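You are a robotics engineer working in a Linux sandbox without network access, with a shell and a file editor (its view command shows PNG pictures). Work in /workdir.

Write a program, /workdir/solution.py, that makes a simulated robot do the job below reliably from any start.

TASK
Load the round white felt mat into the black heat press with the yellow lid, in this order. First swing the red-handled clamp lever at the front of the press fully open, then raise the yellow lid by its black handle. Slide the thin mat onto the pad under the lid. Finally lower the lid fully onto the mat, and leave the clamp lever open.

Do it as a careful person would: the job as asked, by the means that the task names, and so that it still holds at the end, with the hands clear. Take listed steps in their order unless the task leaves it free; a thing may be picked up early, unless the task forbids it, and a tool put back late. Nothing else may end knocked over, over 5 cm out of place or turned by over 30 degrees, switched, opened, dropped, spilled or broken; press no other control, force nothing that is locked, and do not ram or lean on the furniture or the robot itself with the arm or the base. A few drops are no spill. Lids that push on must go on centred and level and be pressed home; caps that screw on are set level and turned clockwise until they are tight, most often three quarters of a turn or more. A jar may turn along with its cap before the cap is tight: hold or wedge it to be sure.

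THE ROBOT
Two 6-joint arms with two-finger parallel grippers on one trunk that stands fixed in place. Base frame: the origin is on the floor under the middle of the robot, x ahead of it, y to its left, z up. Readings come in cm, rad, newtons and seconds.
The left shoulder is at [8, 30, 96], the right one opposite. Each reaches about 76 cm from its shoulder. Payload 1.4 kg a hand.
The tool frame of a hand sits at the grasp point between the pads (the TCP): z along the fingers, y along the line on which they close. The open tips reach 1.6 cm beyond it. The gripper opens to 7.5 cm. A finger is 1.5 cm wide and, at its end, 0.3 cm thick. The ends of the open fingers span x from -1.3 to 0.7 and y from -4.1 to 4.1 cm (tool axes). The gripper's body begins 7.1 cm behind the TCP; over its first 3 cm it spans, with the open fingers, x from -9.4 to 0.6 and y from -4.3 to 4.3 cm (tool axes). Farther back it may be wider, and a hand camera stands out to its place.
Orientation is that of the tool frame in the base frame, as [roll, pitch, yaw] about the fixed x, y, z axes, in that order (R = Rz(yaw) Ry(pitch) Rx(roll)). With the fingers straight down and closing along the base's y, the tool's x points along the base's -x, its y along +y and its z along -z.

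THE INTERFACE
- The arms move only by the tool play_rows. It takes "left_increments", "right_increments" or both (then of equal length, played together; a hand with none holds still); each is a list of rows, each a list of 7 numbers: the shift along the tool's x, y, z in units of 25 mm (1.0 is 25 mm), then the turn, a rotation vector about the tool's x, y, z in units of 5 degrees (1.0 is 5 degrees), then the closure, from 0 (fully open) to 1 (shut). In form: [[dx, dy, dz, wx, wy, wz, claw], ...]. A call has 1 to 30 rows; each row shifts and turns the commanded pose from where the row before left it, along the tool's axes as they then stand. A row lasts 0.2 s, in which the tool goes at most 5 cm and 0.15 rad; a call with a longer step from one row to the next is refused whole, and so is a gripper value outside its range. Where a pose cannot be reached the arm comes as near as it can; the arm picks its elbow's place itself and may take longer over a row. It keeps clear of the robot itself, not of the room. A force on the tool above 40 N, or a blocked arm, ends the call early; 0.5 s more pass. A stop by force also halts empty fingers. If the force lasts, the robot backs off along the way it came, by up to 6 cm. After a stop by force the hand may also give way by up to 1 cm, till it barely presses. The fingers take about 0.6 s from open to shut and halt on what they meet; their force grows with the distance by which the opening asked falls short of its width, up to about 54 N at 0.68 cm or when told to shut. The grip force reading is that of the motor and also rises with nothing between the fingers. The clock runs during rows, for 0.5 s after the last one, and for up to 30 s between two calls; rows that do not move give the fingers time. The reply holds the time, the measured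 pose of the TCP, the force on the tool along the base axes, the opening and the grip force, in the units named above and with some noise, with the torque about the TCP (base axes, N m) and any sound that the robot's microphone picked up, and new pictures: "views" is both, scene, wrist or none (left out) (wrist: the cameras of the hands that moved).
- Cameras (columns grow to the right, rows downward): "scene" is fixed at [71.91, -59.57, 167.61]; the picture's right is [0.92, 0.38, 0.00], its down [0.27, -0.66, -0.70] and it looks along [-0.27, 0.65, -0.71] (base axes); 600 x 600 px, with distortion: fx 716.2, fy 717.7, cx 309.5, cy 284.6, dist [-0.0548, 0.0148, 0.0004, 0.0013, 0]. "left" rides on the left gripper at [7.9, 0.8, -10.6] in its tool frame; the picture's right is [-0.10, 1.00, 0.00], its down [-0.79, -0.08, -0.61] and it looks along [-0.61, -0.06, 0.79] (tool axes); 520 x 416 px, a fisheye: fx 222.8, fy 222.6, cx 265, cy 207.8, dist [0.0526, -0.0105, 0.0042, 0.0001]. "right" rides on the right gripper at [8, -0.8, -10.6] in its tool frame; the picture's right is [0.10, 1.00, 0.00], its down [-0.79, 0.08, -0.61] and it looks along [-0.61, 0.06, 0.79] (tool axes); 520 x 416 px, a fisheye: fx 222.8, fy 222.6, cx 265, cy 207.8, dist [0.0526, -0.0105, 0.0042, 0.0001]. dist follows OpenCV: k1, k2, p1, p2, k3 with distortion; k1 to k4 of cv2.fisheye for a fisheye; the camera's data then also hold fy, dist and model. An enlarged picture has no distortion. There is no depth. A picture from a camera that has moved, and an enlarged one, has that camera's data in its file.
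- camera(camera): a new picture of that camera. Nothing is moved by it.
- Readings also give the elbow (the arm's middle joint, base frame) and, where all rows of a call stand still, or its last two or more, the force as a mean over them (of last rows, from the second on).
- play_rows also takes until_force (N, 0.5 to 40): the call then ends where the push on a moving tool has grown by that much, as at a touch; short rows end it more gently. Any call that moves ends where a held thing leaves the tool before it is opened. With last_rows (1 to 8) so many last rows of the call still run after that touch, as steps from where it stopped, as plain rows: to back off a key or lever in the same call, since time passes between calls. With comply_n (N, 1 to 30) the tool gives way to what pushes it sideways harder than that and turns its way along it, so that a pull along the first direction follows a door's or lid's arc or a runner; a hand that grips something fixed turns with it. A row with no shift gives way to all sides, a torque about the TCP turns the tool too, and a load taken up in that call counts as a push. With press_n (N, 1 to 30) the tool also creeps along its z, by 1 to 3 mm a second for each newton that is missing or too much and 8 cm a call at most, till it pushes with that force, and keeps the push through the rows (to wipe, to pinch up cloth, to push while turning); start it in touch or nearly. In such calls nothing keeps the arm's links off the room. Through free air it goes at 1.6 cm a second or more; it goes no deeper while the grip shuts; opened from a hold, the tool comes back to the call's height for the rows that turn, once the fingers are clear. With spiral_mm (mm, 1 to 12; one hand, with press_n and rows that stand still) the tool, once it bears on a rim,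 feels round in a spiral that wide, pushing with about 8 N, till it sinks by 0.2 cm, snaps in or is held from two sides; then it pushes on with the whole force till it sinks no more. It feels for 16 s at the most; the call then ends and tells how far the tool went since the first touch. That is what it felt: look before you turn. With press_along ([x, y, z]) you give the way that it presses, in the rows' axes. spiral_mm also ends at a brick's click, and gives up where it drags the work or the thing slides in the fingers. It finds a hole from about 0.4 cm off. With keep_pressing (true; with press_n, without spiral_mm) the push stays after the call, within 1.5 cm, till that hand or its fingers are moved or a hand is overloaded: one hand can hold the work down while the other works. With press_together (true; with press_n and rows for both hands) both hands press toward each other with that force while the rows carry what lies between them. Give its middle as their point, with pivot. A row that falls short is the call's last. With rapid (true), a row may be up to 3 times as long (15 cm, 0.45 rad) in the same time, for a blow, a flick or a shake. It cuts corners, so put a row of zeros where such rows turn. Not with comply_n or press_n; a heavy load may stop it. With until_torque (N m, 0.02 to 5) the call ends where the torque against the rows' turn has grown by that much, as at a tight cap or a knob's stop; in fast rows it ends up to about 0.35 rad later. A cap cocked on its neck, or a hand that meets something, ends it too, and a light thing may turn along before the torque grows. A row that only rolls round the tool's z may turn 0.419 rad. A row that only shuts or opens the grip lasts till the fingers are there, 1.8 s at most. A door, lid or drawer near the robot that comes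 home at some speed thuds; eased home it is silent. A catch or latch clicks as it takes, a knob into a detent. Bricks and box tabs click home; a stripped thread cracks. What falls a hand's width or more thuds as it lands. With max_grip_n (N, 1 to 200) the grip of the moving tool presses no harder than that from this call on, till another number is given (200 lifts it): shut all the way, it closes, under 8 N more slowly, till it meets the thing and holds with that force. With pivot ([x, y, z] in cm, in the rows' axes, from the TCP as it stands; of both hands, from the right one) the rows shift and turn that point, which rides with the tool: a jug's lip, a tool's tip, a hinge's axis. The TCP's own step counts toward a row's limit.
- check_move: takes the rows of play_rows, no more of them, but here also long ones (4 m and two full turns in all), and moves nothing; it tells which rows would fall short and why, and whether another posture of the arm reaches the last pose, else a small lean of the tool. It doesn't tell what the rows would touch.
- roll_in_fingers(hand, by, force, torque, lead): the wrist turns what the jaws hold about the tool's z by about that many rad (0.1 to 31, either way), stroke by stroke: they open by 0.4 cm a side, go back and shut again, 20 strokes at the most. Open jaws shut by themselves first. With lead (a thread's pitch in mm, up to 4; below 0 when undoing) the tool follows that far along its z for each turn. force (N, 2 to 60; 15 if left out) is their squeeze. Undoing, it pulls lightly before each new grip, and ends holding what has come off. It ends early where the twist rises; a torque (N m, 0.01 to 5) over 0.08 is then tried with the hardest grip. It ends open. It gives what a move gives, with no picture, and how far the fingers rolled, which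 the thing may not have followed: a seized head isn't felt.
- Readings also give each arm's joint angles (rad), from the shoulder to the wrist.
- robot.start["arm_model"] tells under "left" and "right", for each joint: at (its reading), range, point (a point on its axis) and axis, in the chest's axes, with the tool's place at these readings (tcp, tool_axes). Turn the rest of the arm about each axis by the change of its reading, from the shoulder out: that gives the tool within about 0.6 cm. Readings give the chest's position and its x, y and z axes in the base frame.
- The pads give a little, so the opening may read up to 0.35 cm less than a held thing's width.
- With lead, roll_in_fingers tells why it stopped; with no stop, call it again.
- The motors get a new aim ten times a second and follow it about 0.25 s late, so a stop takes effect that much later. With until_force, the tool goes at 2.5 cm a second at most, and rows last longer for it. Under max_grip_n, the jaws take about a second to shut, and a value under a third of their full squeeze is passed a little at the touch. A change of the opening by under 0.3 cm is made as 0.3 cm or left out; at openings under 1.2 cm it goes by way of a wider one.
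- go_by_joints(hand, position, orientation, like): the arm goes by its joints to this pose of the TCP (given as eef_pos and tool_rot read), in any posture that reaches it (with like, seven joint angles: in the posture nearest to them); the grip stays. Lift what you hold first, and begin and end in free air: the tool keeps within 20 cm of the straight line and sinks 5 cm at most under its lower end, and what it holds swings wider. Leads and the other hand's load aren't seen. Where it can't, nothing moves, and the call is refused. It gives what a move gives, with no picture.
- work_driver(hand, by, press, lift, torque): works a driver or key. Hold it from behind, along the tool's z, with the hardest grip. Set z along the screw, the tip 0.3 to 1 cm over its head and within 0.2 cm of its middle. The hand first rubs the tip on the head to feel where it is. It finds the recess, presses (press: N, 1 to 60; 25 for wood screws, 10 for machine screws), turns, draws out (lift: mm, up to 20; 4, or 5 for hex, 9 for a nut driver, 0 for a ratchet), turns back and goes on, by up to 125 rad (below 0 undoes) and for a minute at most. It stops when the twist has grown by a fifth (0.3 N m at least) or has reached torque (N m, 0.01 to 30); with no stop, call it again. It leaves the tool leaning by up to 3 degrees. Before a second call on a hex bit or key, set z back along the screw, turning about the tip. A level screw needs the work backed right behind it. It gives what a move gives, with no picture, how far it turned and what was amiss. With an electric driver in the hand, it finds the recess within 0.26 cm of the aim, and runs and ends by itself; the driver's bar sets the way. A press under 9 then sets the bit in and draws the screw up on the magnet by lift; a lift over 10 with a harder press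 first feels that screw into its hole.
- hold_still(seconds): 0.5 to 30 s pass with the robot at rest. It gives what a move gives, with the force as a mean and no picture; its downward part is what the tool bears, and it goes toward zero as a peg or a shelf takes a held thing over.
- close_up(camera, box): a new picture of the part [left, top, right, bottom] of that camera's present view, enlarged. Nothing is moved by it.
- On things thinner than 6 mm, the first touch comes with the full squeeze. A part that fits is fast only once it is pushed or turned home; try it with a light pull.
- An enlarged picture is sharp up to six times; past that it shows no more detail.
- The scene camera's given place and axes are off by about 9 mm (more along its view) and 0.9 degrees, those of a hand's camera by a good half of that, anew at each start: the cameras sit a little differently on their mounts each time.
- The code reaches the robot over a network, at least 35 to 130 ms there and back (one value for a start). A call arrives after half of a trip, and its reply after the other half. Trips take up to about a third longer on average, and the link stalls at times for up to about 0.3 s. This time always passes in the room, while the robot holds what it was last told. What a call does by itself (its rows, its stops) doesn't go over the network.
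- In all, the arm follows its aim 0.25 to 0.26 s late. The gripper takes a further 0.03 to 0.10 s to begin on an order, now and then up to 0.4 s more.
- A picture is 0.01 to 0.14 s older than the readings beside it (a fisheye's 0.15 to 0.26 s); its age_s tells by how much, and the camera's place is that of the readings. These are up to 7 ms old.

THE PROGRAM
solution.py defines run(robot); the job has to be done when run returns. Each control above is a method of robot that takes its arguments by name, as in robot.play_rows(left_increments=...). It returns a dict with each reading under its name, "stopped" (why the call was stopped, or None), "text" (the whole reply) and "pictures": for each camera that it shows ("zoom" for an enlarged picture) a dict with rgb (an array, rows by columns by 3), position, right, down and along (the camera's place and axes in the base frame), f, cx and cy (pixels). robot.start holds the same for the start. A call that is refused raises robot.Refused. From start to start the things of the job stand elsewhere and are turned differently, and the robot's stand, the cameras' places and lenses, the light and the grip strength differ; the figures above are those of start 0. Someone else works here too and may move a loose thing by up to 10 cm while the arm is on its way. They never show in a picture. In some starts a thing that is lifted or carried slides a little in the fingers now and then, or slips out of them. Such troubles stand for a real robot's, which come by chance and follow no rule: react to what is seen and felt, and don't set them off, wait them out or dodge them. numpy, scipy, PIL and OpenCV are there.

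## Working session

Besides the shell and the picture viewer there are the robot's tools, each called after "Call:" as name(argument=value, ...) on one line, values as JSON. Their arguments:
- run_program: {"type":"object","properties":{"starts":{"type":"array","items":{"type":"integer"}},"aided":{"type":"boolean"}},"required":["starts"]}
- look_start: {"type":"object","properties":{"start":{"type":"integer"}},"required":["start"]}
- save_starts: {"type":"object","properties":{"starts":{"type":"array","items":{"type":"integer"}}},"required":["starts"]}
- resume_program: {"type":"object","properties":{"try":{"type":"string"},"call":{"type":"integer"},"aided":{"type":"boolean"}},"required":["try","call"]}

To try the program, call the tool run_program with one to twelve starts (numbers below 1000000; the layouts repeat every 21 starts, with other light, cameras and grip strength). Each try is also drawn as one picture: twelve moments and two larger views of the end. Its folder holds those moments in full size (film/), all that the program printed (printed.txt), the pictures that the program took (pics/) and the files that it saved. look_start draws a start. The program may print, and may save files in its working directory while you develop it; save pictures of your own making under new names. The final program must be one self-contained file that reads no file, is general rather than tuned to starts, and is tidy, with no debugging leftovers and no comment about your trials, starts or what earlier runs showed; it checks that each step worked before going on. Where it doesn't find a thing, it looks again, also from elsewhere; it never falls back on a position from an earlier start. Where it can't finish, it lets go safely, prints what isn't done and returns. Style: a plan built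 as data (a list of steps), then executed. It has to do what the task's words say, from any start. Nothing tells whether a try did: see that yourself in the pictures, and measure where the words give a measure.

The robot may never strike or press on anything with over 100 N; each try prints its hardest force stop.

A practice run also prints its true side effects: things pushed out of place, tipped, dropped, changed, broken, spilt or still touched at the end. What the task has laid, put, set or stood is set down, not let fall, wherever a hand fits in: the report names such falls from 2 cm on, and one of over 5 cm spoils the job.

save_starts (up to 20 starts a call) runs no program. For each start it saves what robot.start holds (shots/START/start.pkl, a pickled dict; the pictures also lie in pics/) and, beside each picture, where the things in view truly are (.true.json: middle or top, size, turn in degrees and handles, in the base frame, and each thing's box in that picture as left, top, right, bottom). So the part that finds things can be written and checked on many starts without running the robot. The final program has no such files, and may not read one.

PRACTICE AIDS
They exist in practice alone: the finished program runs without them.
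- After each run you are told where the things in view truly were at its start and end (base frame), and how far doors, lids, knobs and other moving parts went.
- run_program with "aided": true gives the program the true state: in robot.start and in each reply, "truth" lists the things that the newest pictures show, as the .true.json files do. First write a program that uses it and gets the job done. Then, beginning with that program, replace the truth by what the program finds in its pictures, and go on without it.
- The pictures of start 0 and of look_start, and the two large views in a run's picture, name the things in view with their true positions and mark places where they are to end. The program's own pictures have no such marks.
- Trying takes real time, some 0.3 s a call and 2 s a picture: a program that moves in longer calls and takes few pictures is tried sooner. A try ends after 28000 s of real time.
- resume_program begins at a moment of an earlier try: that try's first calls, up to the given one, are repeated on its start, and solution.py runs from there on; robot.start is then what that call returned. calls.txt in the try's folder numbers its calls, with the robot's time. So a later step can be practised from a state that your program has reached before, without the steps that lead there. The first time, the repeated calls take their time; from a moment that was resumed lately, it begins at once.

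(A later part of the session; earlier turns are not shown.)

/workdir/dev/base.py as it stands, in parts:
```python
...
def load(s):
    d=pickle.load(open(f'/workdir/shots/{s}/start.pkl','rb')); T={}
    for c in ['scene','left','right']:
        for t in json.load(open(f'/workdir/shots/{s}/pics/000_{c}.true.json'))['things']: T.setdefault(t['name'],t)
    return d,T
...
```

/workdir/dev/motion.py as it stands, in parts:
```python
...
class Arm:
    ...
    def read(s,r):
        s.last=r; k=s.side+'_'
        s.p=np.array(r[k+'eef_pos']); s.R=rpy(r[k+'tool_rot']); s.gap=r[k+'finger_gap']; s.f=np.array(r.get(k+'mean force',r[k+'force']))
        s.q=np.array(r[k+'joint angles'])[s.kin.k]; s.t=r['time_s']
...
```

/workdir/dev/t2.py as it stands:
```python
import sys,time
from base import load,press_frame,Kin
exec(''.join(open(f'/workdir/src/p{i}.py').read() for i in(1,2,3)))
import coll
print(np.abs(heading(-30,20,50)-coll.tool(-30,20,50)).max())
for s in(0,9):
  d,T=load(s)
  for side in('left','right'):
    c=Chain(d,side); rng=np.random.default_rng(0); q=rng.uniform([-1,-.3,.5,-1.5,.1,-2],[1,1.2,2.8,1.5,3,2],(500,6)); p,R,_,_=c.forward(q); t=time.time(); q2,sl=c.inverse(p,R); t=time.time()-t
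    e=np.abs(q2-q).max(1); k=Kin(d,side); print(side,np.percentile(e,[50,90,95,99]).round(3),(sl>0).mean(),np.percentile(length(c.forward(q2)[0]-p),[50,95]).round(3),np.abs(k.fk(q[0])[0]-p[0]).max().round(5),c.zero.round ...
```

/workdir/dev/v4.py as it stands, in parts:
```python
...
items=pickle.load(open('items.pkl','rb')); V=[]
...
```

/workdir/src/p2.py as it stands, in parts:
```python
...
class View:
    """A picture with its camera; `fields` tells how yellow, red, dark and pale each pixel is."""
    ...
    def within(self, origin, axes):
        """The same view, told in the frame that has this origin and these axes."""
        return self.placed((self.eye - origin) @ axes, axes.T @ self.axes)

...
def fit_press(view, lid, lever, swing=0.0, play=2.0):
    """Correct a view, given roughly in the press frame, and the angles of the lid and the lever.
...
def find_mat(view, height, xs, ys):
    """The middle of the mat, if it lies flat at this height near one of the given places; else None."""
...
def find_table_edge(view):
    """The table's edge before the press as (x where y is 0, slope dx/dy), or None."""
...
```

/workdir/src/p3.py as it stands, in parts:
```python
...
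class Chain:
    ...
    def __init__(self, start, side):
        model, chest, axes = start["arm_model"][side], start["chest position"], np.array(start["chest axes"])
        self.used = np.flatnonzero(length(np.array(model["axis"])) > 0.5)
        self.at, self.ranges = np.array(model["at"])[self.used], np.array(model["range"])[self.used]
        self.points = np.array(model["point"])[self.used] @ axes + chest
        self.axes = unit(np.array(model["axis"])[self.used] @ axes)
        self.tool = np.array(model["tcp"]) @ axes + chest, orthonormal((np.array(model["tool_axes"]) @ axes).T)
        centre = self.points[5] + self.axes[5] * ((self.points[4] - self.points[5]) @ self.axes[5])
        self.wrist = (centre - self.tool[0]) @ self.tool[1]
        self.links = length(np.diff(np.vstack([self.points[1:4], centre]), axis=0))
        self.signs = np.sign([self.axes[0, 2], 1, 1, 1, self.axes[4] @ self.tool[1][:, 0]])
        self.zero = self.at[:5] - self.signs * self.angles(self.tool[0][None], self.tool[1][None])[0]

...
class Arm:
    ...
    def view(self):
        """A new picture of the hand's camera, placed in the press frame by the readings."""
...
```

```bash
cd /workdir/dev; cat base.py; cat motion.py; cat coll.py; cat e5.py e7.py e9.py s_pick4.py; python3 -c "
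from base import load
d,T=load(0)
import json
print(json.dumps(d['arm_model']['right']))
print(d.keys())
"
```

```text
import numpy as np, cv2, pickle, json
from scipy.spatial.transform import Rotation as Rot

def unit(v):
    v=np.asarray(v,float); return v/np.linalg.norm(v)
def rv(v): return Rot.from_rotvec(np.asarray(v,float)).as_matrix()
def logr(R): return Rot.from_matrix(R).as_rotvec()
def rpy(a): return Rot.from_euler('xyz',a).as_matrix()
def to_rpy(R): return Rot.from_matrix(R).as_euler('xyz')
def frame(z,y):
    z=unit(z); y=unit(np.asarray(y,float)-z*np.dot(y,z)); return np.column_stack([np.cross(y,z),y,z])
def axis_rot(a,t):
    K=np.array([[0,-a[2],a[1]],[a[2],0,-a[0]],[-a[1],a[0],0]])
    return np.eye(3)+np.sin(t)*K+(1-np.cos(t))*K@K

class Kin:
    def __init__(s,start,side):
        m=start['arm_model'][side]; C=np.array(start['chest axes']).T; c=np.array(start['chest position'])
        k=[i for i,a in enumerate(m['axis']) if np.linalg.norm(a)>0.5]; s.k=k
        s.at=np.array(m['at'])[k]; s.lim=np.array(m['range'])[k]
        s.pt=np.array(m['point'])[k]@C.T+c; s.ax=np.array([unit(a) for a in np.array(m['axis'])[k]@C.T])
        s.p0=C@np.array(m['tcp'])+c; U,_,V=np.linalg.svd(C@np.array(m['tool_axes']).T); s.R0=U@V
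    def fk(s,q,full=False):
        R=np.eye(3); t=np.zeros(3); P=[];A=[]
        for i in range(6):
            P.append(R@s.pt[i]+t); A.append(R@s.ax[i])
            Ri=axis_rot(s.ax[i],q[i]-s.at[i]); t=t+R@(s.pt[i]-Ri@s.pt[i]); R=R@Ri
        p=R@s.p0+t; Rt=R@s.R0
        return (p,Rt,np.array(P),np.array(A)) if full else (p,Rt)
    def ik(s,p,R,q,margin=0.0,it=60):
        q=np.array(q,float); lo=s.lim[:,0]+margin; hi=s.lim[:,1]-margin
        for _ in range(it):
            pc,Rc,P,A=s.fk(q,True)
            e=np.r_[p-pc,20*logr(R@Rc.T)]
            if np.linalg.norm(e)<0.02: break
            J=np.vstack([np.cross(A,pc-P).T,20*A.T])
            d=J.T@np.linalg.solve(J@J.T+1.0*np.eye(6),e)
            q=np.clip(q+d*min(1,0.4/max(abs(d).max(),1e-9)),lo,hi)
        pc,Rc=s.fk(q)
        return q,np.linalg.norm(np.r_[p-pc,20*logr(R@Rc.T)])

class Cam:
    def __init__(s,d):
        s.rgb=d.get('rgb'); s.p=np.array(d['position'],float)
        U,_,V=np.linalg.svd(np.column_stack([d['right'],d['down'],d['along']])); s.R=U@V
        s.K=np.array([[d['f'],0,d['cx']],[0,d.get('fy',d['f']),d['cy']],[0,0,1.]])
        s.model=d.get('model'); s.dist=np.array(d.get('dist',[0,0,0,0,0]),float)
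    def proj(s,X):
        Y=(np.atleast_2d(X)-s.p)@s.R
        if s.model=='fisheye':
            r=np.hypot(Y[:,0],Y[:,1])+1e-12; t=np.arctan2(r,Y[:,2]); k=s.dist
            td=t*(1+k[0]*t**2+k[1]*t**4+k[2]*t**6+k[3]*t**8); xy=Y[:,:2]*(td/r)[:,None]
        else:
            x=Y[:,0]/Y[:,2]; y=Y[:,1]/Y[:,2]; r2=x*x+y*y; k1,k2,p1,p2,k3=s.dist
            g=1+k1*r2+k2*r2**2+k3*r2**3
            xy=np.c_[x*g+2*p1*x*y+p2*(r2+2*x*x),y*g+p1*(r2+2*y*y)+2*p2*x*y]
        return xy*[s.K[0,0],s.K[1,1]]+s.K[:2,2]
    def rays(s,uv):
        uv=np.atleast_2d(np.asarray(uv,float)); xy=(uv-s.K[:2,2])/[s.K[0,0],s.K[1,1]]
        if s.model=='fisheye':
            td=np.hypot(xy[:,0],xy[:,1])+1e-12; t=td.copy(); k=s.dist
            for _ in range(8): t=td/(1+k[0]*t**2+k[1]*t**4+k[2]*t**6+k[3]*t**8)
            Y=np.c_[xy*(np.sin(t)/td)[:,None],np.cos(t)]
        else:
            n=cv2.undistortPoints(uv.reshape(-1,1,2),s.K,s.dist).reshape(-1,2)
            Y=np.c_[n,np.ones(len(n))]; Y/=np.linalg.norm(Y,axis=1)[:,None]
        return Y@s.R.T
    def on_z(s,uv,z):
        r=s.rays(uv); return s.p+r*((z-s.p[2])/r[:,2])[:,None]

def load(s):
    d=pickle.load(open(f'/workdir/shots/{s}/start.pkl','rb')); T={}
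    for c in ['scene','left','right']:
        for t in json.load(open(f'/workdir/shots/{s}/pics/000_{c}.true.json'))['things']: T.setdefault(t['name'],t)
    return d,T
def press_frame(T):
    h=T['heat press']; a=np.radians(h['yaw']+90); u=np.array([np.cos(a),np.sin(a),0]); v=np.array([-u[1],u[0],0])
    o=np.array(h['centre'])-3*u; o[2]=h['foot_top_z'][0]
    return o,np.column_stack([u,v,[0,0,1]])

def tool(az,pitch,roll):
    a,p=np.radians([az,pitch]); z=np.array([np.cos(a)*np.cos(p),np.sin(a)*np.cos(p),-np.sin(p)]); y=np.array([-np.sin(a),np.cos(a),0])
    return frame(z,y)@rv([0,0,np.radians(roll)])

class Arm:
    def __init__(s,robot,side):
        s.robot=robot; s.side=side; s.kin=Kin(robot.start if 'arm_model' in robot.start else START0,side); s.read(robot.start)
        s.cp,s.cR=s.p.copy(),s.R.copy(); s.claw=float(np.clip(1-s.gap/7.5,0,1))
        s.q_cmd=s.q.copy()
    def read(s,r):
        s.last=r; k=s.side+'_'
        s.p=np.array(r[k+'eef_pos']); s.R=rpy(r[k+'tool_rot']); s.gap=r[k+'finger_gap']; s.f=np.array(r.get(k+'mean force',r[k+'force']))
        s.q=np.array(r[k+'joint angles'])[s.kin.k]; s.t=r['time_s']
    def play(s,poses,claw=None,**kw):
        if claw is not None: s.claw=claw
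        r=None
        for i in range(0,len(poses),30):
            rows=[]; p,R=s.cp,s.cR
            for pn,Rn in poses[i:i+30]:
                rows.append([float(x) for x in np.r_[R.T@(pn-p)/2.5,np.degrees(logr(R.T@Rn))/5,s.claw]]); p,R=pn,Rn
            k2=dict(kw)
            if i+30<len(poses): k2.pop('views',None)
            r=s.robot.play_rows(**{s.side+'_increments':rows},**k2); s.read(r); s.cp,s.cR=p,R
            if r['stopped']:
                print('STOPPED',r['stopped'][:90],len(rows)); s.cp,s.cR=s.p.copy(),s.R.copy(); break
        return r
    def path(s,way,step=3.0,turn=0.12):
        out=[]; p0,R0=s.cp,s.cR
        for p,R in way:
            w=logr(R0.T@R); n=max(1,int(np.ceil(max(np.linalg.norm(p-p0)/step,np.linalg.norm(w)/turn))))
            out+=[(p0+(p-p0)*i/n,R0@rv(w*i/n)) for i in range(1,n+1)]; p0,R0=p,R
        return out
    def go(s,way,step=3.0,turn=0.12,claw=None,**kw):
        return s.play(s.path(way,step,turn),claw,**kw)
    def grip(s,claw,**kw):
        return s.play([(s.cp,s.cR)],claw,**kw)
    def solve(s,p,R,margin=0.04):
        k=s.kin; a=np.arctan2(p[1]-k.pt[0][1],p[0]-k.pt[0][0])*k.ax[0][2]
        for q0 in (s.q,[a,.5,1.3,.3,1.57,0],[a,1,.5,0,1.57,0],[a,0,2.2,0,1.57,0]):
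            q,e=k.ik(p,R,q0,margin)
            if e<0.1: return q
        return None
    def joint_path(s,p,R):
        q0=s.solve(s.cp,s.cR,0.0); q1=s.solve(p,R)
        if q0 is None: q0=s.q
        assert q1 is not None,'unreachable'
        n=max(2,int(abs(q1-q0).max()/0.05))
        a=s.kin.fk(q0); dp=s.cp-a[0]; dw=logr(s.cR@a[1].T)
        fine=[]
        for t in np.linspace(0,1,4*n+1)[1:]:
            pp,RR=s.kin.fk(q0+(q1-q0)*t); fine.append((pp+dp*(1-t),rv(dw*(1-t))@RR))
        out=[]; last=(s.cp,s.cR)
        for i,f in enumerate(fine):
            if i==len(fine)-1: out.append((p,R)); break
            nx=fine[i+1]
            if np.linalg.norm(nx[0]-last[0])>3.5 or np.linalg.norm(logr(last[1].T@nx[1]))>0.13: out.append(f); last=f
        return out
    def swing(s,p,R,claw=None,**kw):
        return s.play(s.joint_path(p,R),claw,**kw)
    def loaded(s,p,R,f,q0=None):
        q,e=s.kin.ik(p,R,s.q if q0 is None else q0,0.03)
        if e>0.2: print('  short',round(e,2),q.round(2))
        pp,RR,P,A=s.kin.fk(q,True)
        q=np.clip(q+(np.cross(A,pp-P)/100)@f/np.array([80,80,80,17,17,14]),s.kin.lim[:,0]+0.01,s.kin.lim[:,1]-0.01)
        return s.kin.fk(q)
    def settle(s,p,R,n=2,**kw):
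        for i in range(n):
            dp=p-s.p; dw=logr(R@s.R.T)
            if np.linalg.norm(dp)<0.15 and np.linalg.norm(dw)<0.015: break
            s.go([(s.cp+dp,rv(dw)@s.cR)],**kw)

class Dev:
    def __init__(s,robot,o=None,F=None):
        s.robot=robot; s.showmat=False; s.T={}; s.upd(robot.start); s.log=[]
        if o is None: o,F=press_frame(s.T)
        s.o,s.F=np.array(o),np.array(F)
    def upd(s,r):
        for t in r.get('truth',[]) or []: s.T[t['name']]=t
    def W(s,x): return s.o+s.F@np.asarray(x,float)
    def L(s,x): return s.F.T@(np.asarray(x,float)-s.o)
    def pose(s,x,az,pitch,roll): return s.W(x),s.F@tool(az,pitch,roll)
    def state(s,a,tag='',pics=()):
        for c in pics:
            r=s.robot.camera(camera=c); s.upd(r)
            s.log.append(dict(tag=tag,cam=c,pic=r['pictures'][c],truth=dict(s.T),p=a.p,R=a.R,q=a.q,gap=a.gap)); pickle.dump(s.log,open('log.pkl','wb'))
        g=lambda n,k:s.T.get(n,{}).get(k)
        m=g('felt slipmat','centre')
        np.set_printoptions(precision=2,suppress=True)
        print(f'{tag}: t={a.t} p={s.L(a.p)} cmd={s.L(a.cp)} dR={np.degrees(s.F.T@logr(a.R@a.cR.T)).round(1)} gap={a.gap} f={(s.F.T@a.f).round(1)} q={a.q} | lever={g("heat press clamp lever","now")} lid={g("heat press lid","now")}',f'mat={s.L(m)} tilt={g("felt slipmat","tilt")} size={g("felt slipmat","size")}' if s.showmat and m is not None else '',a.last.get('sound',''))

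START0={'arm_model': {'left': {'at': [0.00559, 0.13509, 0.0, 2.06315, 0.94021, 1.57725, -0.00367], 'range': [[-2.58309, 3.01942], [-1.53589, 2.05949], [0.0, 0.0], [0.03491, 3.05433], [-1.53589, 1.53589], [0.03491, 3.10669], [-2.05949, 2.05949]], 'point': [[6.0, 30.0, -4.09], [8.0, 29.99, 0.0], [8.0, 29.99, 0.0], [11.56, 29.97, 26.16], [34.91, 29.83, 16.63], [38.89, 29.82, 9.25], [34.95, 29.86, 5.7]], 'axis': [[0.0, 0.0, -1.0], [0.0056, 1.0, 0.0], [0.0, 0.0, 0.0], [0.0056, 1.0, 0.0], [0.0056, 1.0, 0.0], [1.0, -0.0056, 0.0031], [-0.0031, -0.0064, 1.0]], 'slides': [False, False, False, False, False, False, False], 'tcp': [30.59, 29.98, -7.41], 'tool_axes': [[-1.0, 0.0093, -0.0031], [0.0093, 0.9999, 0.0064], [0.0031, 0.0064, -1.0]]}, 'right': {'at': [0.00471, 0.46461, 0.0, 1.62839, 1.04632, 1.57795, -0.00541], 'range': [[-2.58309, 3.01942], [-1.53589, 2.05949], [0.0, 0.0], [0.03491, 3.05433], [-1.53589, 1.53589], [0.03491, 3.10669], [-2.05949, 2.05949]], 'point': [[6.0, -30.0, -4.09], [8.0, -29.99, 0.0], [8.0, -29.99, 0.0], [19.83, -29.93, 23.6], [44.06, -29.82, 16.58], [48.02, -29.8, 9.19], [44.08, -29.84, 5.65]], 'axis': [[0.0, 0.0, 1.0], [-0.0047, 1.0, 0.0], [0.0, 0.0, 0.0], [-0.0047, 1.0, 0.0], [-0.0047, 1.0, 0.0], [-1.0, -0.0047, -0.0022], [0.0022, -0.0071, -1.0]], 'slides': [False, False, False, False, False, False, False], 'tcp': [39.71, -29.98, -7.46], 'tool_axes': [[-0.9999, -0.0102, -0.0021], [-0.0102, 0.9999, -0.0071], [0.0022, -0.0071, -1.0]]}}, 'chest axes': [[1.0, 0.0, 0.0], [0.0, 1.0, 0.0], [0.0, 0.0, 1.0]], 'chest position': [-0.0, -0.01, 95.99]}
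c45=np.sqrt(.5)
FR={'A':([67.18,-7.82,80],[[c45,-c45,0],[c45,c45,0],[0,0,1]]),'B':([70.7,-4.25,80],[[c45,-c45,0],[c45,c45,0],[0,0,1]]),'C':([67.18,-0.72,80],[[c45,-c45,0],[c45,c45,0],[0,0,1]]),'D':([52,-53,80],np.eye(3))}
def lever_pt(a,r=12.5):
    t=np.radians(11.8+a); return np.array([-12.8-r*np.sin(t),0,7+r*np.cos(t)])
def lid_pt(th,v,du=0,dz=0):
    return np.array([14,0,12])+axis_rot([0,1,0],np.radians(th))@[-22+du,v,5.2+dz]

def dense(a,poses,step=3.0,turn=0.12):
    return a.path(poses,step,turn)
def do_lever(D,a,az=0):
    st=lambda t,p=():D.state(a,t,p)
    a.go([(a.cp+[0,0,8],a.cR)])
    a.swing(*D.pose([-27,2,30],-15,45,0)); st('look',['right'])
    P=D.pose(lever_pt(0)+[-4,0,5],az,50,0); a.swing(*P); a.settle(*P); st('pre',['right'])
    P=D.pose(lever_pt(0),az,50,0); a.go([P],step=1.5); a.settle(*P); st('at')
    a.grip(1,max_grip_n=15)
    a.go([D.pose(lever_pt(x),az,50-x*0.2,0) for x in np.linspace(0,72,16)[1:]],step=1.5); st('pulled',['scene'])
    a.grip(0.3)
    a.go([(a.cp+D.F@[-4,0,6],a.cR)]); st('back',['right'])
from base import *
def sd_box(X,lo,hi):
    lo=np.array(lo,float);hi=np.array(hi,float); d=np.abs(X-(lo+hi)/2)-(hi-lo)/2
    return np.linalg.norm(np.maximum(d,0),axis=1)+np.minimum(d.max(1),0)
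def sd_cap(X,a,b,r):
    a=np.array(a,float);b=np.array(b,float); t=np.clip((X-a)@(b-a)/((b-a)@(b-a)),0,1)
    return np.linalg.norm(X-a-t[:,None]*(b-a),axis=1)-r
def hand_pts(gap):
    out=[]
    for z,xl in ((1.6,-0.8),(0.3,-1.4),(-1,-2.1),(-2,-2.8),(-3,-3.8),(-4.3,-5.3),(-5.4,-7.8),(-6.4,-9.4)):
        t=0.3+(1.6-z)*0.21
        for x in np.linspace(xl,0.6,max(2,int((0.6-xl)/1.3)+1)):
            for s in(-1,1):
                out+=[[x,s*(gap/2+t),z,0],[x,s*gap/2,z,0]]
    nf=len(out)
    for x in np.linspace(-8.9,0.1,5):
        for y in (-4,-2,0,2,4):
            for z in (-7.6,-9.6): out.append([x,y,z,0.5])
    for z in (-11,-14,-17): out.append([-4.35,0,z,3.0])
    for t in np.linspace(0,1,5): out.append([-1+9.4*t,0,-14+3*t,0.7 if t<1 else 1.9])
    return np.array(out),nf
def arm_pts(k,q,gap):
    p,R,P,A=k.fk(q,True); H,nf=hand_pts(gap)
    X=np.c_[H[:,:3]@R.T+p,H[:,3]]
    w=p+R@[-4.35,0,-16.7]; up=unit(P[4]-w)
    more=[[*(w+up*4.7),3.8],[*P[3],3.8],[*((P[3]+w)/2+up*3),3]]+[[*(P[2]+(P[3]-P[2])*t),3.5] for t in np.linspace(0,1,6)]
    return np.vstack([X,more]),nf
def scene(X,th,lev=65):
    r=axis_rot([0,1,0],np.radians(th)); Y=(X-[14,0,12])@r+[14,0,12]
    t=np.radians(11.8+lev); d=np.array([-np.sin(t),0,np.cos(t)]); pv=np.array([-12.8,0,7])
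    rad=np.hypot(X[:,1]-30,X[:,2]-26.5)
    cage=np.maximum(rad-13.5,np.abs(X[:,0]-14.8)-6.0*np.clip(1-(rad/14.2)**2,0.0,1)**.5)
    return dict(table=sd_box(X,[-22.1,-25,-3],[35,48,0]),base=sd_box(X,[-14,-12.5,0],[20,12.5,6.1]),pad=sd_box(X,[-10,-10,0],[10,10,7.2]),
      block=sd_box(X,[14.7,-6,0],[19.7,6,16]),lid=sd_box(Y,[-10.7,-10.7,7.5],[10.7,10.7,11.3]),tongue=sd_box(Y,[-14.7,-1.4,8.6],[-10,1.4,10.8]),
      bar=sd_cap(Y,[-8,-8,17.2],[-8,8,17.2],1.1),postL=sd_cap(Y,[-8,8,11],[-8,8,17.2],1.1),postR=sd_cap(Y,[-8,-8,11],[-8,-8,17.2],1.1),
      lever=sd_cap(X,pv,pv+13.3*d,1.1),bail=sd_cap(X,pv,pv+4*d,2.6),knob=sd_box(X,[-16.3,-10.5,2],[-14,-3,5]),
      cage=cage,fanbase=np.maximum(np.hypot(X[:,0]-18.5,X[:,1]-30)-11,X[:,2]-3),dial=sd_cap(X,[11.5,30,0],[11.5,30,3],2.8),stem=sd_cap(X,[18.5,30,0],[18.5,30,20],2),wiper=sd_box(X,[-9,40.7,0],[1,45.3,3]))
def clear(k,q,gap,o,F,th,skip=(),lev=65):
    S,nf=arm_pts(k,q,gap); X=(S[:,:3]-o)@F
    D=scene(X,th,lev); D['beam']=sd_box(S[:,:3],[-8,-42.5,80],[16,42.5,86]); D['sh']=sd_cap(S[:,:3],k.pt[0]-[0,0,4],k.pt[0]+[0,0,5],4.5)
    D['col']=sd_cap(S[:,:3],[0,0,0],[0,0,81],7)
    out={}
    for n,d in D.items():
        d=d-S[:,3]
        if n in skip: d=d[nf:]
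        out[n]=d.min()
    n=min(out,key=out.get); return out[n],n,out
def tool(az,pitch,roll):
    a,p=np.radians([az,pitch]); z=np.array([np.cos(a)*np.cos(p),np.sin(a)*np.cos(p),-np.sin(p)]); y=np.array([-np.sin(a),np.cos(a),0])
    return frame(z,y)@rv([0,0,np.radians(roll)])
def ikall(k,p,R,margin=0.05):
    """analytic seed + polish"""
    w=p+R@[-4.35,0,-16.7]; d=w-k.pt[0]; a=np.arctan2(d[1],d[0]); h=np.array([np.cos(a),np.sin(a),0]); n=np.array([-h[1],h[0],0]); z=R[:,2]
    pitch=np.arctan2(-z[2],z@h); link=h*np.cos(pitch)-np.array([0,0,np.sin(pitch)])
    j=w-7.4*link-k.pt[0]; r=j@h-2; e=j[2]-4.09; L=np.hypot(r,e)
    if L>51.55 or L<3: return None
    q3=np.pi-np.arccos((26.4**2+25.23**2-L*L)/(2*26.4*25.23)); q2=np.arctan2(r,e)-np.arccos((26.4**2+L*L-25.23**2)/(2*26.4*L))
    q4=pitch+np.pi/2-q2-q3; bend=np.arcsin(z@n)
    ax5=np.cross(link,n); sg=k.ax[0][2]
    q=np.array([a*sg,q2,q3-(0.0),q4,np.pi/2,0]); 
    best=None
    q[4]=np.pi/2+bend*np.sign(k.ax[4]@k.R0[:,0])
    Rc=k.fk(q)[1]; q[5]=logr(Rc.T@R)[2]*np.sign(k.ax[5]@k.R0[:,2])
    if (q<k.lim[:,0]-0.1).any() or (q>k.lim[:,1]+0.1).any(): return None
    q,e=k.ik(p,R,q,margin,it=10)
    return q if e<0.1 else None
if __name__=='__main__':
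    d,T=load(0)
    for side in('left','right'):
        k=Kin(d,side); rng=np.random.default_rng(0); ok=0
        for i in range(100):
            q=rng.uniform([-1,0,.4,-1.4,.2,-1.9],[1,1.2,2.4,1.4,2.9,1.9]); p,R=k.fk(q); s=ikall(k,p,R)
            ok+=s is not None and abs(s-q).max()<0.05
        print(side,ok)
def chk(robot,a,poses):
    rows=[]; p,R=a.cp,a.cR
    for pn,Rn in poses:
        rows.append([float(x) for x in np.r_[R.T@(pn-p)/2.5,np.degrees(logr(R.T@Rn))/5,0.55]]); p,R=pn,Rn
    try: return robot.check_move(right_increments=rows)
    except robot.Refused as e: return {'text':'REFUSED '+str(e)}
def drag(D,a,goal,az,pitch):
    st=lambda t,p=():D.state(a,t,p)
    m=D.L(D.T['felt slipmat']['centre'])
    P=D.pose([m[0],m[1],7],az,pitch,0); a.swing(*P,claw=0.6); st('over',['right','scene'])
    m=D.L(D.T['felt slipmat']['centre'])
    P=D.pose([m[0],m[1],3.5],az,pitch,0); a.go([P]); a.settle(*P); st('near',['right','scene'])
    m=D.L(D.T['felt slipmat']['centre'])
    p0=D.W([m[0],m[1],1.8]); a.go([a.loaded(p0,P[1],D.F@[0,0,-6])],step=0.7); st('down')
    p0=a.p.copy(); d=D.F@[goal[0]-m[0],goal[1]-m[1],0]
    a.go([a.loaded(p0+d*t,P[1],unit(d)*3+[0,0,-6]) for t in np.linspace(0,1,7)[1:]],step=0.8); st('drag',['scene'])
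    a.go([(a.p+[0,0,8],P[1])],step=1); st('lift',['right','scene'])
def run(robot):
    D=Dev(robot,*FR['D']); D.showmat=True; a=Arm(robot,'right'); st=lambda t,p=():D.state(a,t,p)
    a.go([(a.cp+[0,0,8],a.cR)])
    a.swing(*D.pose([-27,2,30],-15,45,0)); st('look',['scene'])
    a.swing(*D.pose([-15,24,20],0,60,0))
    drag(D,a,[-18.3,27],0,70)
    a.swing(*D.pose([-22,28,12],-60,45,-115),claw=0.55); st('above',['scene','right'])
    for pitch in (45,40,35,30,25,20):
      for u in (-25.2,-26.5,-28):
        r=chk(robot,a,[D.pose([u,28,8],-60,pitch,-115),D.pose([u,28,0.5],-60,pitch,-115)])
        print(pitch,u,r['text'][:300])
    print(r.keys())
RM=8.7
def pinch_pos(Rl,c,b,d=2.8):
    n=Rl[:,1]*np.sign(Rl[2,1]); h=np.array([np.cos(b),np.sin(b),0])
    tip=c-(RM-d)*h+[0,0,0.15]
    rim=c+RM*np.array([[np.cos(t),np.sin(t),0] for t in np.linspace(0,2*np.pi,180)])-[0,0,0.15]
    loc=(rim-tip)@Rl+[0,0,1.6]
    inside=(loc[:,0]<0.6)&(loc[:,2]<1.6)&(loc[:,0]>-0.8-(1.6-loc[:,2])*0.7)
    g=max(0.3,-((rim-tip)@n)[inside].min())
    return tip-1.6*Rl[:,2]-n*g/2,g
def run(robot):
    D=Dev(robot,*FR['D']); D.showmat=True; a=Arm(robot,'right'); st=lambda t,p=():D.state(a,t,p)
    st('s',['scene'])
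    c=D.L(D.T['felt slipmat']['centre']); O=(-50,40,-110); Rl=tool(*O)
    p,g=pinch_pos(Rl,c,np.radians(-20),3.3); print(p,g)
    P=D.pose(p-3*Rl[:,2]+[0,0,2],*O); a.go([D.pose(p+[0,0,9],*O),P],claw=1-(g+2.6)/7.5); a.settle(*P); st('pre',['scene','right'])
    P=D.pose(p,*O); a.go([P],step=1); a.settle(*P); st('at',['scene','right'])
    robot.close_up(camera='scene',box=[230,180,410,360])
    a.grip(1,max_grip_n=12); st('shut',['scene','right'])
    robot.close_up(camera='scene',box=[230,180,410,360])
    for i in range(4):
        a.go([(a.cp+D.F@[0.7*(i+1),0,3],a.cR)],step=1); st('up',['scene','right'])
    a.grip(1,max_grip_n=200); st('firm',['scene','right'])
HINGE=np.array([14,0,12.])
K=np.array([80,80,80,17,17,14.])
def Ry(d): return axis_rot([0,1,0],np.radians(d))
def run(robot):
    D=Dev(robot,*FR['D']); a=Arm(robot,'right'); st=lambda t,p=():D.state(a,t,p)
    Rl=tool(-60,0,0); pl=np.array([-22,8,1.8])+Rl[:,2]*1.0
    def lp(th,back=0,up=0):
        return D.W(HINGE+Ry(th)@(pl-back*Rl[:,2]+[0,0,up])),D.F@Ry(th)@Rl
    def cmd(th,M,C,q0):
        p,R=lp(th); q,e=a.kin.ik(p,R,q0,0.03); pp,RR,P,A=a.kin.fk(q,True)
        t=np.cross([0,1,0],Ry(th)@pl); f=D.F@unit(t)*(M-C)/np.linalg.norm(t)*100
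        return a.kin.fk(q+(np.cross(A,pp-P)/100@f+A@D.F[:,1]*C)/K)
    a.go([(a.cp+D.F@[0,0,10],a.cR)],claw=0.3)
    a.swing(*lp(0,6,8)); st('over')
    P=lp(0,6,1); a.go([P]); a.settle(*P); st('pre',['right','scene'])
    P=lp(0); a.go([P],step=1.5); a.settle(*P,n=3); st('at',['right'])
    a.grip(1,max_grip_n=200); st('grip',['right'])
    M,C=5.6,1.5
    way=[cmd(0,M*g,C*g,a.q) for g in (.25,.5,.75,1)]
    for th in range(0,54,9):
        way+=[cmd(t,M,C,a.q) for t in np.linspace(th,th+9,10)[1:]]
        a.go(way,step=1.5); way=[]; st('lift %d'%(th+9),['scene'])
        lid=D.T['heat press lid']['now']; p,R=lp(lid)
        print('    F',np.linalg.norm(a.f).round(1),'T',D.F.T@a.last['right_torque'],'slip',D.F.T@(a.p-p),np.degrees(D.F.T@logr(a.R@R.T)).round(1))
        if a.last['stopped']: break
    a.go([(a.p,a.R)],step=3); st('relax',['scene','right'])
    a.grip(0.3); a.go([(a.p-5*a.R[:,2],a.R)]); st('off',['scene'])
from coll import *
import itertools,sys
np.set_printoptions(precision=2,suppress=True,linewidth=160)
RM=8.7
def pinch_pos(Rl,c,b,d=2.8):
    """TCP such that the upper tip meets the mat d inside the rim just as the lower face meets the rim"""
    n=Rl[:,1]*np.sign(Rl[2,1]); h=np.array([np.cos(b),np.sin(b),0])
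    tip=c-(RM-d)*h+[0,0,0.15]
    rim=c+RM*np.array([[np.cos(t),np.sin(t),0] for t in np.linspace(0,2*np.pi,180)])-[0,0,0.15]
    loc=(rim-tip)@Rl+[0,0,1.6]
    inside=(loc[:,0]<0.6)&(loc[:,2]<1.6)&(loc[:,0]>-0.8-(1.6-loc[:,2])*0.7)
    if not inside.any(): return None
    g=max(0.3,-((rim-tip)@n)[inside].min())
    return tip-1.6*Rl[:,2]-n*g/2,g
if __name__=='__main__':
  d,T=load(int(sys.argv[1])); o,F=press_frame(T); k=Kin(d,'right')
  res=[]
  for v,az,roll,dr,pitch,b in itertools.product((22,27,32),range(-90,91,15),(90,-90),(-30,-20,-10,0,10,20,30),(5,10,15,20,25,30,35,40),(-20,0,20)):
    Rl=tool(az,pitch,roll+dr); R=F@Rl
    n_=Rl[:,1]*np.sign(Rl[2,1]); tilt=np.degrees(np.arccos(n_[2]))
    if tilt>45 or n_[0]<-0.05 or b*az<0: continue
    c=np.array([-18.0,v,0.15]); s=pinch_pos(Rl,c,np.radians(b),2.5)
    if s is None: continue
    p,g=s
    q=ikall(k,o+F@p,R,0.1)
    if q is None: continue
    gap=g+2.2
    cl,n,al=clear(k,q,gap,o,F,55,skip=('table',))
    H,nf=hand_pts(gap); X=H[:nf,:3]@Rl.T+p; low=(H[:nf,1]*Rl[2,1])<0
    t=scene(X,0)['table']; 
    if t[low].min()<cl: cl,n=t[low].min(),'lowfinger'
    if t[~low].min()<0.6: continue
    res.append((round(cl,1),n,v,az,roll+dr,pitch,round(tilt),b,n_[:2],round(g,1),p,q))
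  res.sort(key=lambda r:-r[0])
  for lo in range(5,45,5):
    print('tilt',lo)
    for r in [r for r in res if lo<=r[6]<lo+5][:5]: print('   ',*r)
{"at": [-0.00367, 0.46635, 0.0, 1.63014, 1.04475, 1.56486, -0.00524], "range": [[-2.58309, 3.01942], [-1.53589, 2.05949], [0.0, 0.0], [0.03491, 3.05433], [-1.53589, 1.53589], [0.03491, 3.10669], [-2.05949, 2.05949]], "point": [[6.0, -30.0, -4.09], [8.0, -30.0, 0.0], [8.0, -30.0, 0.0], [19.87, -30.05, 23.58], [44.07, -30.14, 16.48], [48.03, -30.16, 9.08], [44.08, -30.12, 5.55]], "axis": [[0.0, 0.0, 1.0], [0.0037, 1.0, 0.0], [0.0, 0.0, 0.0], [0.0037, 1.0, 0.0], [0.0037, 1.0, 0.0], [-1.0, 0.0037, -0.0003], [0.0003, 0.0059, -1.0]], "slides": [false, false, false, false, false, false, false], "tcp": [39.68, -30.05, -7.55], "tool_axes": [[-1.0, -0.0014, -0.0003], [-0.0014, 1.0, 0.0059], [0.0003, 0.0059, -1.0]]}
dict_keys(['stopped', 'text', 'time_s', 'left_eef_pos', 'left_tool_rot', 'left_force', 'left_torque', 'left_finger_gap', 'left_gripper_force', 'left_joint angles', 'left_elbow', 'right_eef_pos', 'right_tool_rot', 'right_force', 'right_torque', 'right_finger_gap', 'right_gripper_force', 'right_joint angles', 'right_elbow', 'chest position', 'chest axes', 'pictures', 'arm_model'])
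```

```bash
cd /workdir; sed -i 's/np.sign(\[self.axes\[0, 2\], 1, 1, 1, self.axes\[4\] @ self.tool\[1\]\[:, 0\]\])/np.sign([self.axes[0, 2], 1, 1, 1, -self.axes[4] @ self.tool[1][:, 0]])/' src/p3.py; cd dev; python3 t2.py
```

```text
1.1102230246251565e-16
left [0.000e+00 1.000e-03 2.000e-03 6.283e+00] 0.966 [0.004 0.007] 0.0 [-0.     0.     0.24  -0.24   1.571] [26.4  25.23  7.39] [-4.400e+00 -1.000e-02 -1.663e+01] 0.002
right [0.000e+00 1.000e-03 2.000e-03 6.283e+00] 0.966 [0.008 0.013] 0.0 [ 0.    -0.     0.241 -0.241  1.571] [26.4  25.22  7.4 ] [ -4.4    0.   -16.63] 0.002
left [0.000e+00 1.000e-03 1.000e-03 6.283e+00] 0.966 [0.005 0.008] 0.0 [ 0.     0.     0.24  -0.24   1.571] [26.4  25.23  7.4 ] [ -4.4    0.   -16.63] 0.002
right [0.000e+00 1.000e-03 1.000e-03 6.283e+00] 0.966 [0.006 0.011] 0.0 [ 0.    -0.     0.24  -0.24   1.571] [26.4  25.22  7.4 ] [-4.400e+00 -1.000e-02 -1.663e+01] 0.002
```

```bash
cd /workdir; cat runs/018_start9/printed.txt | cut -c1-330; ls runs/018_start9/pics | grep png | tr '\n' ' '; cat dev/mont.py; sed -n 1,12p runs/018_start9/calls.txt | cut -c1-200; python3 - <<'E'
import pickle
it=pickle.load(open('/workdir/dev/items.pkl','rb'))
print(len(it), type(it[0]), it[0].keys() if hasattr(it[0],'keys') else [type(x) for x in it[0]])
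E
cat dev/v4.py
```

```text
s: t=23.6 p=[-22.24  27.91  11.87] cmd=[-22.24  27.91  11.87] dR=[0. 0. 0.] gap=3.36 f=[-1.2 -2.8 -1.1] q=[ 0.72  0.18  2.13  1.01  2.33 -0.15] | lever=-0.0 lid=-0.0 mat=[-17.8  26.6   0.1] tilt=0 size=[17.4, 17.4, 0.3] 
[-24.48  29.69   0.38] 2.50027439353901
pre: t=26.6 p=[-26.01  31.53   4.21] cmd=[-26.25  31.67   3.96] dR=[-1.4  0.1  0.8] gap=5.15 f=[ 0.2 -0.7  0.5] q=[0.99 0.41 2.29 0.78 2.4  0.08] | lever=-0.0 lid=-0.0 mat=[-17.8  26.6   0.1] tilt=0 size=[17.4, 17.4, 0.3] 
at: t=29.0 p=[-24.41  29.62   0.41] cmd=[-24.49  29.62   0.12] dR=[-0.3  0.6  0.8] gap=5.15 f=[0.8 1.4 2. ] q=[ 0.89  0.5   2.37  0.5   2.42 -0.06] | lever=-0.0 lid=-0.0 mat=[-17.8  26.6   0.1] tilt=0 size=[17.4, 17.4, 0.3] 
shut: t=31.8 p=[-24.21  29.31   1.22] cmd=[-24.49  29.62   0.12] dR=[-3.  -0.5  1.6] gap=2.16 f=[-1.   0.7  2.1] q=[ 0.9   0.5   2.36  0.53  2.47 -0.05] | lever=-0.0 lid=-0.0 mat=[-17.5  26.4   0.1] tilt=0 size=[17.4, 17.4, 0.3] 
up: t=33.4 p=[-23.59  29.09   3.51] cmd=[-23.79  29.62   3.12] dR=[-2.4 -0.7  0.9] gap=1.62 f=[-0.8  0.3 -1.4] q=[ 0.87  0.41  2.35  0.6   2.47 -0.08] | lever=-0.0 lid=-0.0 mat=[-16.8  26.1   1.4] tilt=8 size=[17.4, 17.4, 0.3] 
up: t=34.8 p=[-22.27  29.23   6.5 ] cmd=[-22.39  29.62   6.12] dR=[-2.3 -0.3  0.9] gap=1.09 f=[-0.5  2.5 -1. ] q=[ 0.83  0.33  2.29  0.7   2.47 -0.14] | lever=-0.0 lid=-0.0 mat=[-15.7  26.2   3. ] tilt=19 size=[17.4, 17.4, 0.3] 
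up: t=36.3 p=[-20.4   29.09   9.65] cmd=[-20.29  29.62   9.12] dR=[-3.5  0.1  0.8] gap=0.56 f=[-1.8  0.3 -0.4] q=[ 0.78  0.28  2.2   0.8   2.48 -0.22] | lever=-0.0 lid=-0.0 mat=[-14.5  26.2   4.6] tilt=31 size=[17.4, 17.4, 0.3] 
up: t=38.5 p=[-17.35  29.6   12.3 ] cmd=[-17.49  29.62  12.12] dR=[-1.6 -0.   0.6] gap=0.28 f=[-0.9 -0.5 -1.4] q=[ 0.72  0.26  2.08  0.84  2.47 -0.32] | lever=-0.0 lid=-0.0 mat=[-12.2  27.2   6.2] tilt=42 size=[17.4, 17.4, 0.3] 
firm: t=39.9 p=[-17.44  29.64  12.2 ] cmd=[-17.49  29.62  12.12] dR=[-1.2  0.4  0.6] gap=0.22 f=[-0.8 -0.2 -1.9] q=[ 0.72  0.26  2.08  0.84  2.46 -0.32] | lever=-0.0 lid=-0.0 mat=[-12.3  27.3   6.1] tilt=43 size=[17.4, 17.4, 0.3] 
025_scene.png 029_scene.png 030_right.png 033_scene.png 034_right.png 035_zoom.png 037_scene.png 038_right.png 039_zoom.png 041_scene.png 042_right.png 044_scene.png 045_right.png 047_scene.png 048_right.png 050_scene.png 051_right.png 053_scene.png 054_right.png import sys
from PIL import Image, ImageDraw
def mont(files,out,cols=None,w=None):
    ims=[Image.open(f).convert('RGB') for f in files]
    if w: ims=[i.resize((w,int(i.height*w/i.width)),Image.LANCZOS) for i in ims]
    cols=cols or min(len(ims),3); W=max(i.width for i in ims); H=max(i.height for i in ims)
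    M=Image.new('RGB',(W*cols,H*((len(ims)+cols-1)//cols)))
    for k,(i,f) in enumerate(zip(ims,files)):
        ImageDraw.Draw(i).text((2,2),f.split('/')[-1],fill=(0,255,255)); M.paste(i,((k%cols)*W,(k//cols)*H))
    M.save(out)
if __name__=='__main__':
    mont(sys.argv[3:],'/workdir/m.png',int(sys.argv[1]),int(sys.argv[2]))
1 1.2 s play_rows
2 3.1 s play_rows
3 3.2 s camera
4 5.6 s play_rows
5 7.3 s play_rows
6 7.4 s camera
7 7.4 s camera
8 8.4 s play_rows
9 9.1 s play_rows
10 9.9 s play_rows
11 9.9 s camera
12 10.0 s camera
43 <class 'dict'> dict_keys(['run', 'o', 'F', 'tag', 'cam', 'pic', 'truth', 'p', 'R', 'q', 'gap'])
from vis import *
import sys
np.set_printoptions(precision=2,suppress=True,linewidth=200)
items=pickle.load(open('items.pkl','rb')); V=[]
for i,e in enumerate(items):
    if i in(10,11,19,20,21,24,28): continue
    T=e['truth']; cam=into(Cam(e['pic']),e['o'],e['F']); V.append([cam,T['heat press lid']['now'],T['heat press clamp lever']['now'],fields(cam.rgb)])
    V[-1][0]=coarse(cam,model(*V[-1][1:3]),V[-1][3])
for s in range(21):
    d,T=load(s); cam=into(Cam(d['pictures']['scene']),*press_frame(T)); V.append([cam,0,0,fields(cam.rgb)])
S=dict(SH); free=[k for k in S if k not in('ph','pt','bz','bu','padr')]
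for it in range(7):
    H=np.eye(len(free))*4; g=np.zeros(len(free)); good=[]
    for v in V:
        parts=model(v[1],v[2],S); c,info=fit(v[0],parts,v[3],reaches=(20,12,8,5,3) if it==0 else (6,5,4,3),prior=(4,4,4,.1,.1,.1)); v[0]=c; good.append(info['good'])
        X,N,own=info['X'],info['N'],info['own']; px=((c.proj(X+.01*N)-c.proj(X))*info['n2']).sum(1)/.01
        def sd(P,X):
            out=np.zeros(len(X))
            for k,b in enumerate(P): out[own==k]=b.dist(X[own==k])
            return out
        sg=np.sign(sd(parts,X+.02*N)-sd(parts,X-.02*N)); Xo=X+.03*N*sg[:,None]; s0=sd(parts,Xo)
        A=np.array([-(sd(model(v[1],v[2],{**S,k:S[k]+.01}),Xo)-s0)/.01*sg*px for k in free]).T
        w=info['w']/(1+(info['res']/(2 if it<4 else 1))**2)**2; J=info['J']
        A=A-J@np.linalg.solve(J.T@(J*w[:,None])+1e-3*np.eye(6),J.T@(A*w[:,None]))
        H+=A.T@(A*w[:,None]); g+=A.T@(w*info['res'])
    d=np.linalg.solve(H,g)
    for k,x in zip(free,d): S[k]=round(S[k]+float(np.clip(x,-.4,.4)),3)
    print(it,np.mean(good[:-21]).round(3),np.mean(good[-21:]).round(3),{k:S[k] for k in free} if it in(3,6) else '')
print(S)
```

```bash
cd /workdir; python3 dev/mont.py 3 520 runs/018_start9/pics/{030_right,034_right,054_right,033_scene,047_scene,053_scene}.png; cat > dev/t3.py <<'E'
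import pickle,time
exec(''.join(open(f'/workdir/src/p{i}.py').read() for i in(1,2,3)))
np.set_printoptions(precision=2,suppress=True,linewidth=200)
items=pickle.load(open('items.pkl','rb'))
for i,e in enumerate(items):
    T=e['truth']; v=View(e['pic']).within(e['o'],e['F']); lid,lev=T['heat press lid']['now'],T['heat press clamp lever']['now']
    t=time.time(); s=fit_press(v,lid+2,lev-2,9,3); t=time.time()-t
    m=(np.array(T['felt slipmat']['centre'])-e['o'])@e['F']
    f=find_mat(s.view,0,np.arange(-24,8),np.arange(15,40)); ed=find_table_edge(s.view)
    print(i,e['run'],e['tag'][:6],((e['p']-e['o'])@e['F']).round(0),'fit %.2f %.2f %.2f'%s[3:],'dlid %.1f dlev %.1f'%(s.lid-lid,s.lever-lev),(s.view.eye-v.eye).round(1),None if f is None else (f-m)[:2],ed,round(t,2))
E
cd dev; python3 t3.py
```

```text
0 004_start1 look [-27.   2.  29.] fit 0.80 0.84 0.55 dlid 0.5 dlev -1.4 [-1.9  0.6  0.2] [-0.01  0.09] None 0.1
1 004_start1 pre [-20.  -0.  24.] fit 0.73 0.76 0.55 dlid 0.3 dlev -0.2 [-2.6  0.  -0.5] [ 0.18 -0.17] None 0.1
2 004_start1 at [-15.  -0.  19.] fit 0.86 0.92 0.64 dlid 0.0 dlev -1.3 [-1.6 -0.2  0.5] [-0.18  0.02] None 0.09
3 004_start1 rel [-25.  -0.  10.] fit 0.76 0.79 0.71 dlid 0.0 dlev -1.0 [-1.7 -0.3 -0.2] [-0.45 -0.32] None 0.08
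4 004_start1 back [-30.  -0.  13.] fit 0.74 0.66 0.93 dlid 0.1 dlev 0.9 [-1.9 -0.1  0.4] [-0.11  0.12] [-26.4  -0. ] 0.08
5 005_start1 pre [-15.   6.  18.] fit 0.83 0.86 0.00 dlid 0.0 dlev -2.0 [-1.8 -0.1  1. ] [-0.05  0.02] None 0.08
6 005_start1 at [-8.  4. 17.] fit 0.27 0.29 0.00 dlid 5.6 dlev -2.0 [-0.1  0.4  1.9] [7.84 2.  ] None 0.08
7 005_start1 rel [-7.  3. 19.] fit 0.42 0.46 0.00 dlid 2.1 dlev -2.0 [-1.4 -0.8  1.4] [0.57 0.23] None 0.09
8 006_start1 pre [-15.   5.  18.] fit 0.81 0.77 0.53 dlid 1.2 dlev -3.4 [-1.5  1.9  0.9] None [-23.1   -0.02] 0.09
9 006_start1 at [-7.  3. 17.] fit 0.38 0.41 0.00 dlid 0.8 dlev -2.0 [-0.3 -1.6  0.3] None None 0.09
10 006_start1 rel [-6.  3. 18.] fit 0.68 0.62 0.40 dlid -0.6 dlev 1.6 [-1.6  1.7 -0.3] None [-21.5    0.01] 0.09
11 007_start1 rel [-8.  3. 17.] fit 0.70 0.75 0.46 dlid 0.3 dlev -0.5 [-1.2  1.7  0.4] None [-21.8    0.01] 0.09
12 008_start9 look [-27.   2.  30.] fit 0.73 0.75 0.55 dlid 0.1 dlev -1.3 [-0.4  0.3  0.2] [ 0.1  -0.11] None 0.09
13 008_start9 pre [-19.  -0.  24.] fit 0.74 0.85 0.45 dlid 0.2 dlev -0.5 [-1.  -0.4 -0.1] [0.12 0.21] None 0.09
14 008_start9 back [-29.   0.  14.] fit 0.73 0.68 0.67 dlid 0.2 dlev 1.0 [-0.7 -0.1 -0.1] [-0.19 -0.02] None 0.08
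15 008_start9 pre [-10.   4.  22.] fit 0.84 0.85 0.60 dlid 0.2 dlev 0.1 [-0.2 -0.6  0.9] None [-21.8    0.01] 0.09
16 008_start9 at [-8.  2. 16.] fit 0.77 0.77 0.42 dlid 0.4 dlev -0.1 [-0.  -0.5  1. ] None [-21.9   0. ] 0.09
17 013_start8 above [-10.  27.  12.] fit 0.77 0.72 0.00 dlid -0.0 dlev -2.0 [-0.6  0.2 -0.1] [0.09 0.06] None 0.09
18 013_start8 near [-10.  27.   3.] fit 0.66 0.78 0.00 dlid -1.1 dlev -2.0 [ 0.2 -1.  -1.8] [-0.88 -0.76] None 0.09
19 013_start8 press [-10.  27.   2.] fit 0.54 0.76 0.00 dlid -0.4 dlev -2.0 [-0.3 -1.1 -0.8] None None 0.09
20 013_start8 pinch [-9. 25.  2.] fit 0.60 0.70 0.00 dlid -1.2 dlev -2.0 [-0.4 -2.3 -0.5] [ 0.57 -1.24] None 0.08
21 013_start8 drag [-10.  26.   2.] fit 0.60 0.74 0.00 dlid 0.1 dlev -2.0 [-0.4 -1.2 -0.3] [ 0.32 -0.65] None 0.09
22 013_start8 drag2 [-15.  26.   2.] fit 0.72 0.88 0.00 dlid 0.5 dlev -2.0 [-0.5  0.4 -0.3] [-0.34  0.05] None 0.08
23 013_start8 lift [-20.  27.   6.] fit 0.80 0.77 0.00 dlid -0.5 dlev -2.0 [-0.4 -0.1 -0.7] [-0.22 -2.02] [-24.  -0.] 0.08
24 014_start8 near [-2. 23.  3.] fit 0.62 0.42 0.00 dlid -1.1 dlev -2.0 [ 0.  -1.1 -1. ] [ 0.64 -1.3 ] None 0.08
25 014_start8 end [-19.  26.   2.] fit 0.76 0.92 0.00 dlid 0.3 dlev -2.0 [-0.4  0.4 -0.3] [-0.04 -0.11] None 0.09
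26 014_start8 lift [-19.  26.  10.] fit 0.89 0.88 0.10 dlid -0.4 dlev -1.2 [-0.6 -0.  -0.5] [ 0.13 -0.2 ] None 0.08
27 016_start9 over [-3. 25.  7.] fit 0.63 0.47 0.00 dlid 0.9 dlev -2.0 [-0.9 -0.5  1. ] [-0.3  -0.16] None 0.09
28 016_start9 near [-3. 26.  3.] fit 0.66 0.66 0.00 dlid 1.1 dlev -2.0 [-0.3 -0.1  1.2] [0.13 0.23] None 0.08
29 016_start9 lift [-18.  27.   9.] fit 0.83 0.84 0.00 dlid -0.4 dlev -2.0 [-0.5 -0.3  0.2] [ 0.14 -0.22] None 0.1
30 016_start9 above [-22.  28.  12.] fit 0.88 0.89 0.40 dlid 0.0 dlev -1.7 [-1.1 -0.6 -0.1] [-0.04 -0.19] None 0.09
31 018_start9 pre [-26.  32.   4.] fit 0.86 0.72 0.00 dlid -0.5 dlev -2.0 [-0.9 -0.9 -0.7] [ 0.   -0.37] None 0.08
32 018_start9 at [-24.  30.   0.] fit 0.62 0.75 0.00 dlid 2.3 dlev -2.0 [-2.6  2.3  0.6] None None 0.09
33 018_start9 shut [-24.  29.   1.] fit 0.72 0.67 0.00 dlid 0.3 dlev -2.0 [-1.3 -0.3 -0. ] [-0.31  0.11] None 0.08
34 018_start9 up [-24.  29.   4.] fit 0.80 0.59 0.00 dlid -0.1 dlev -2.0 [-1.  -0.6 -0.3] None None 0.09
35 018_start9 up [-22.  29.   6.] fit 0.84 0.71 0.00 dlid -0.6 dlev -2.0 [-1.  -1.  -0.6] None None 0.08
36 018_start9 up [-20.  29.  10.] fit 0.89 0.82 0.00 dlid -0.4 dlev -2.0 [-1.1 -0.7 -0.4] None None 0.09
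37 018_start9 up [-17.  30.  12.] fit 0.84 0.83 0.00 dlid -0.0 dlev -2.0 [-1.  -0.8 -0.2] None None 0.09
38 018_start9 firm [-17.  30.  12.] fit 0.84 0.84 0.00 dlid 0.1 dlev -2.0 [-1.1 -0.6  0. ] None None 0.09
39 022_start9 pre [-10.  12.  15.] fit 0.60 0.80 0.55 dlid -0.6 dlev 3.9 [ 0.3 -0.3 -0.4] None None 0.08
40 022_start9 at [-8.  7. 14.] fit 0.62 0.73 0.20 dlid -0.1 dlev -1.9 [0.2 0.2 0. ] None None 0.07
41 022_start9 grip [-8.  7. 14.] fit 0.70 0.74 0.30 dlid -0.8 dlev -1.5 [ 0.3 -0.2 -0.1] None None 0.08
42 022_start9 relax [ 1.  7. 30.] fit 0.65 0.72 0.00 dlid -1.7 dlev -2.0 [-0.6 -0.1 -1. ] None None 0.09
```

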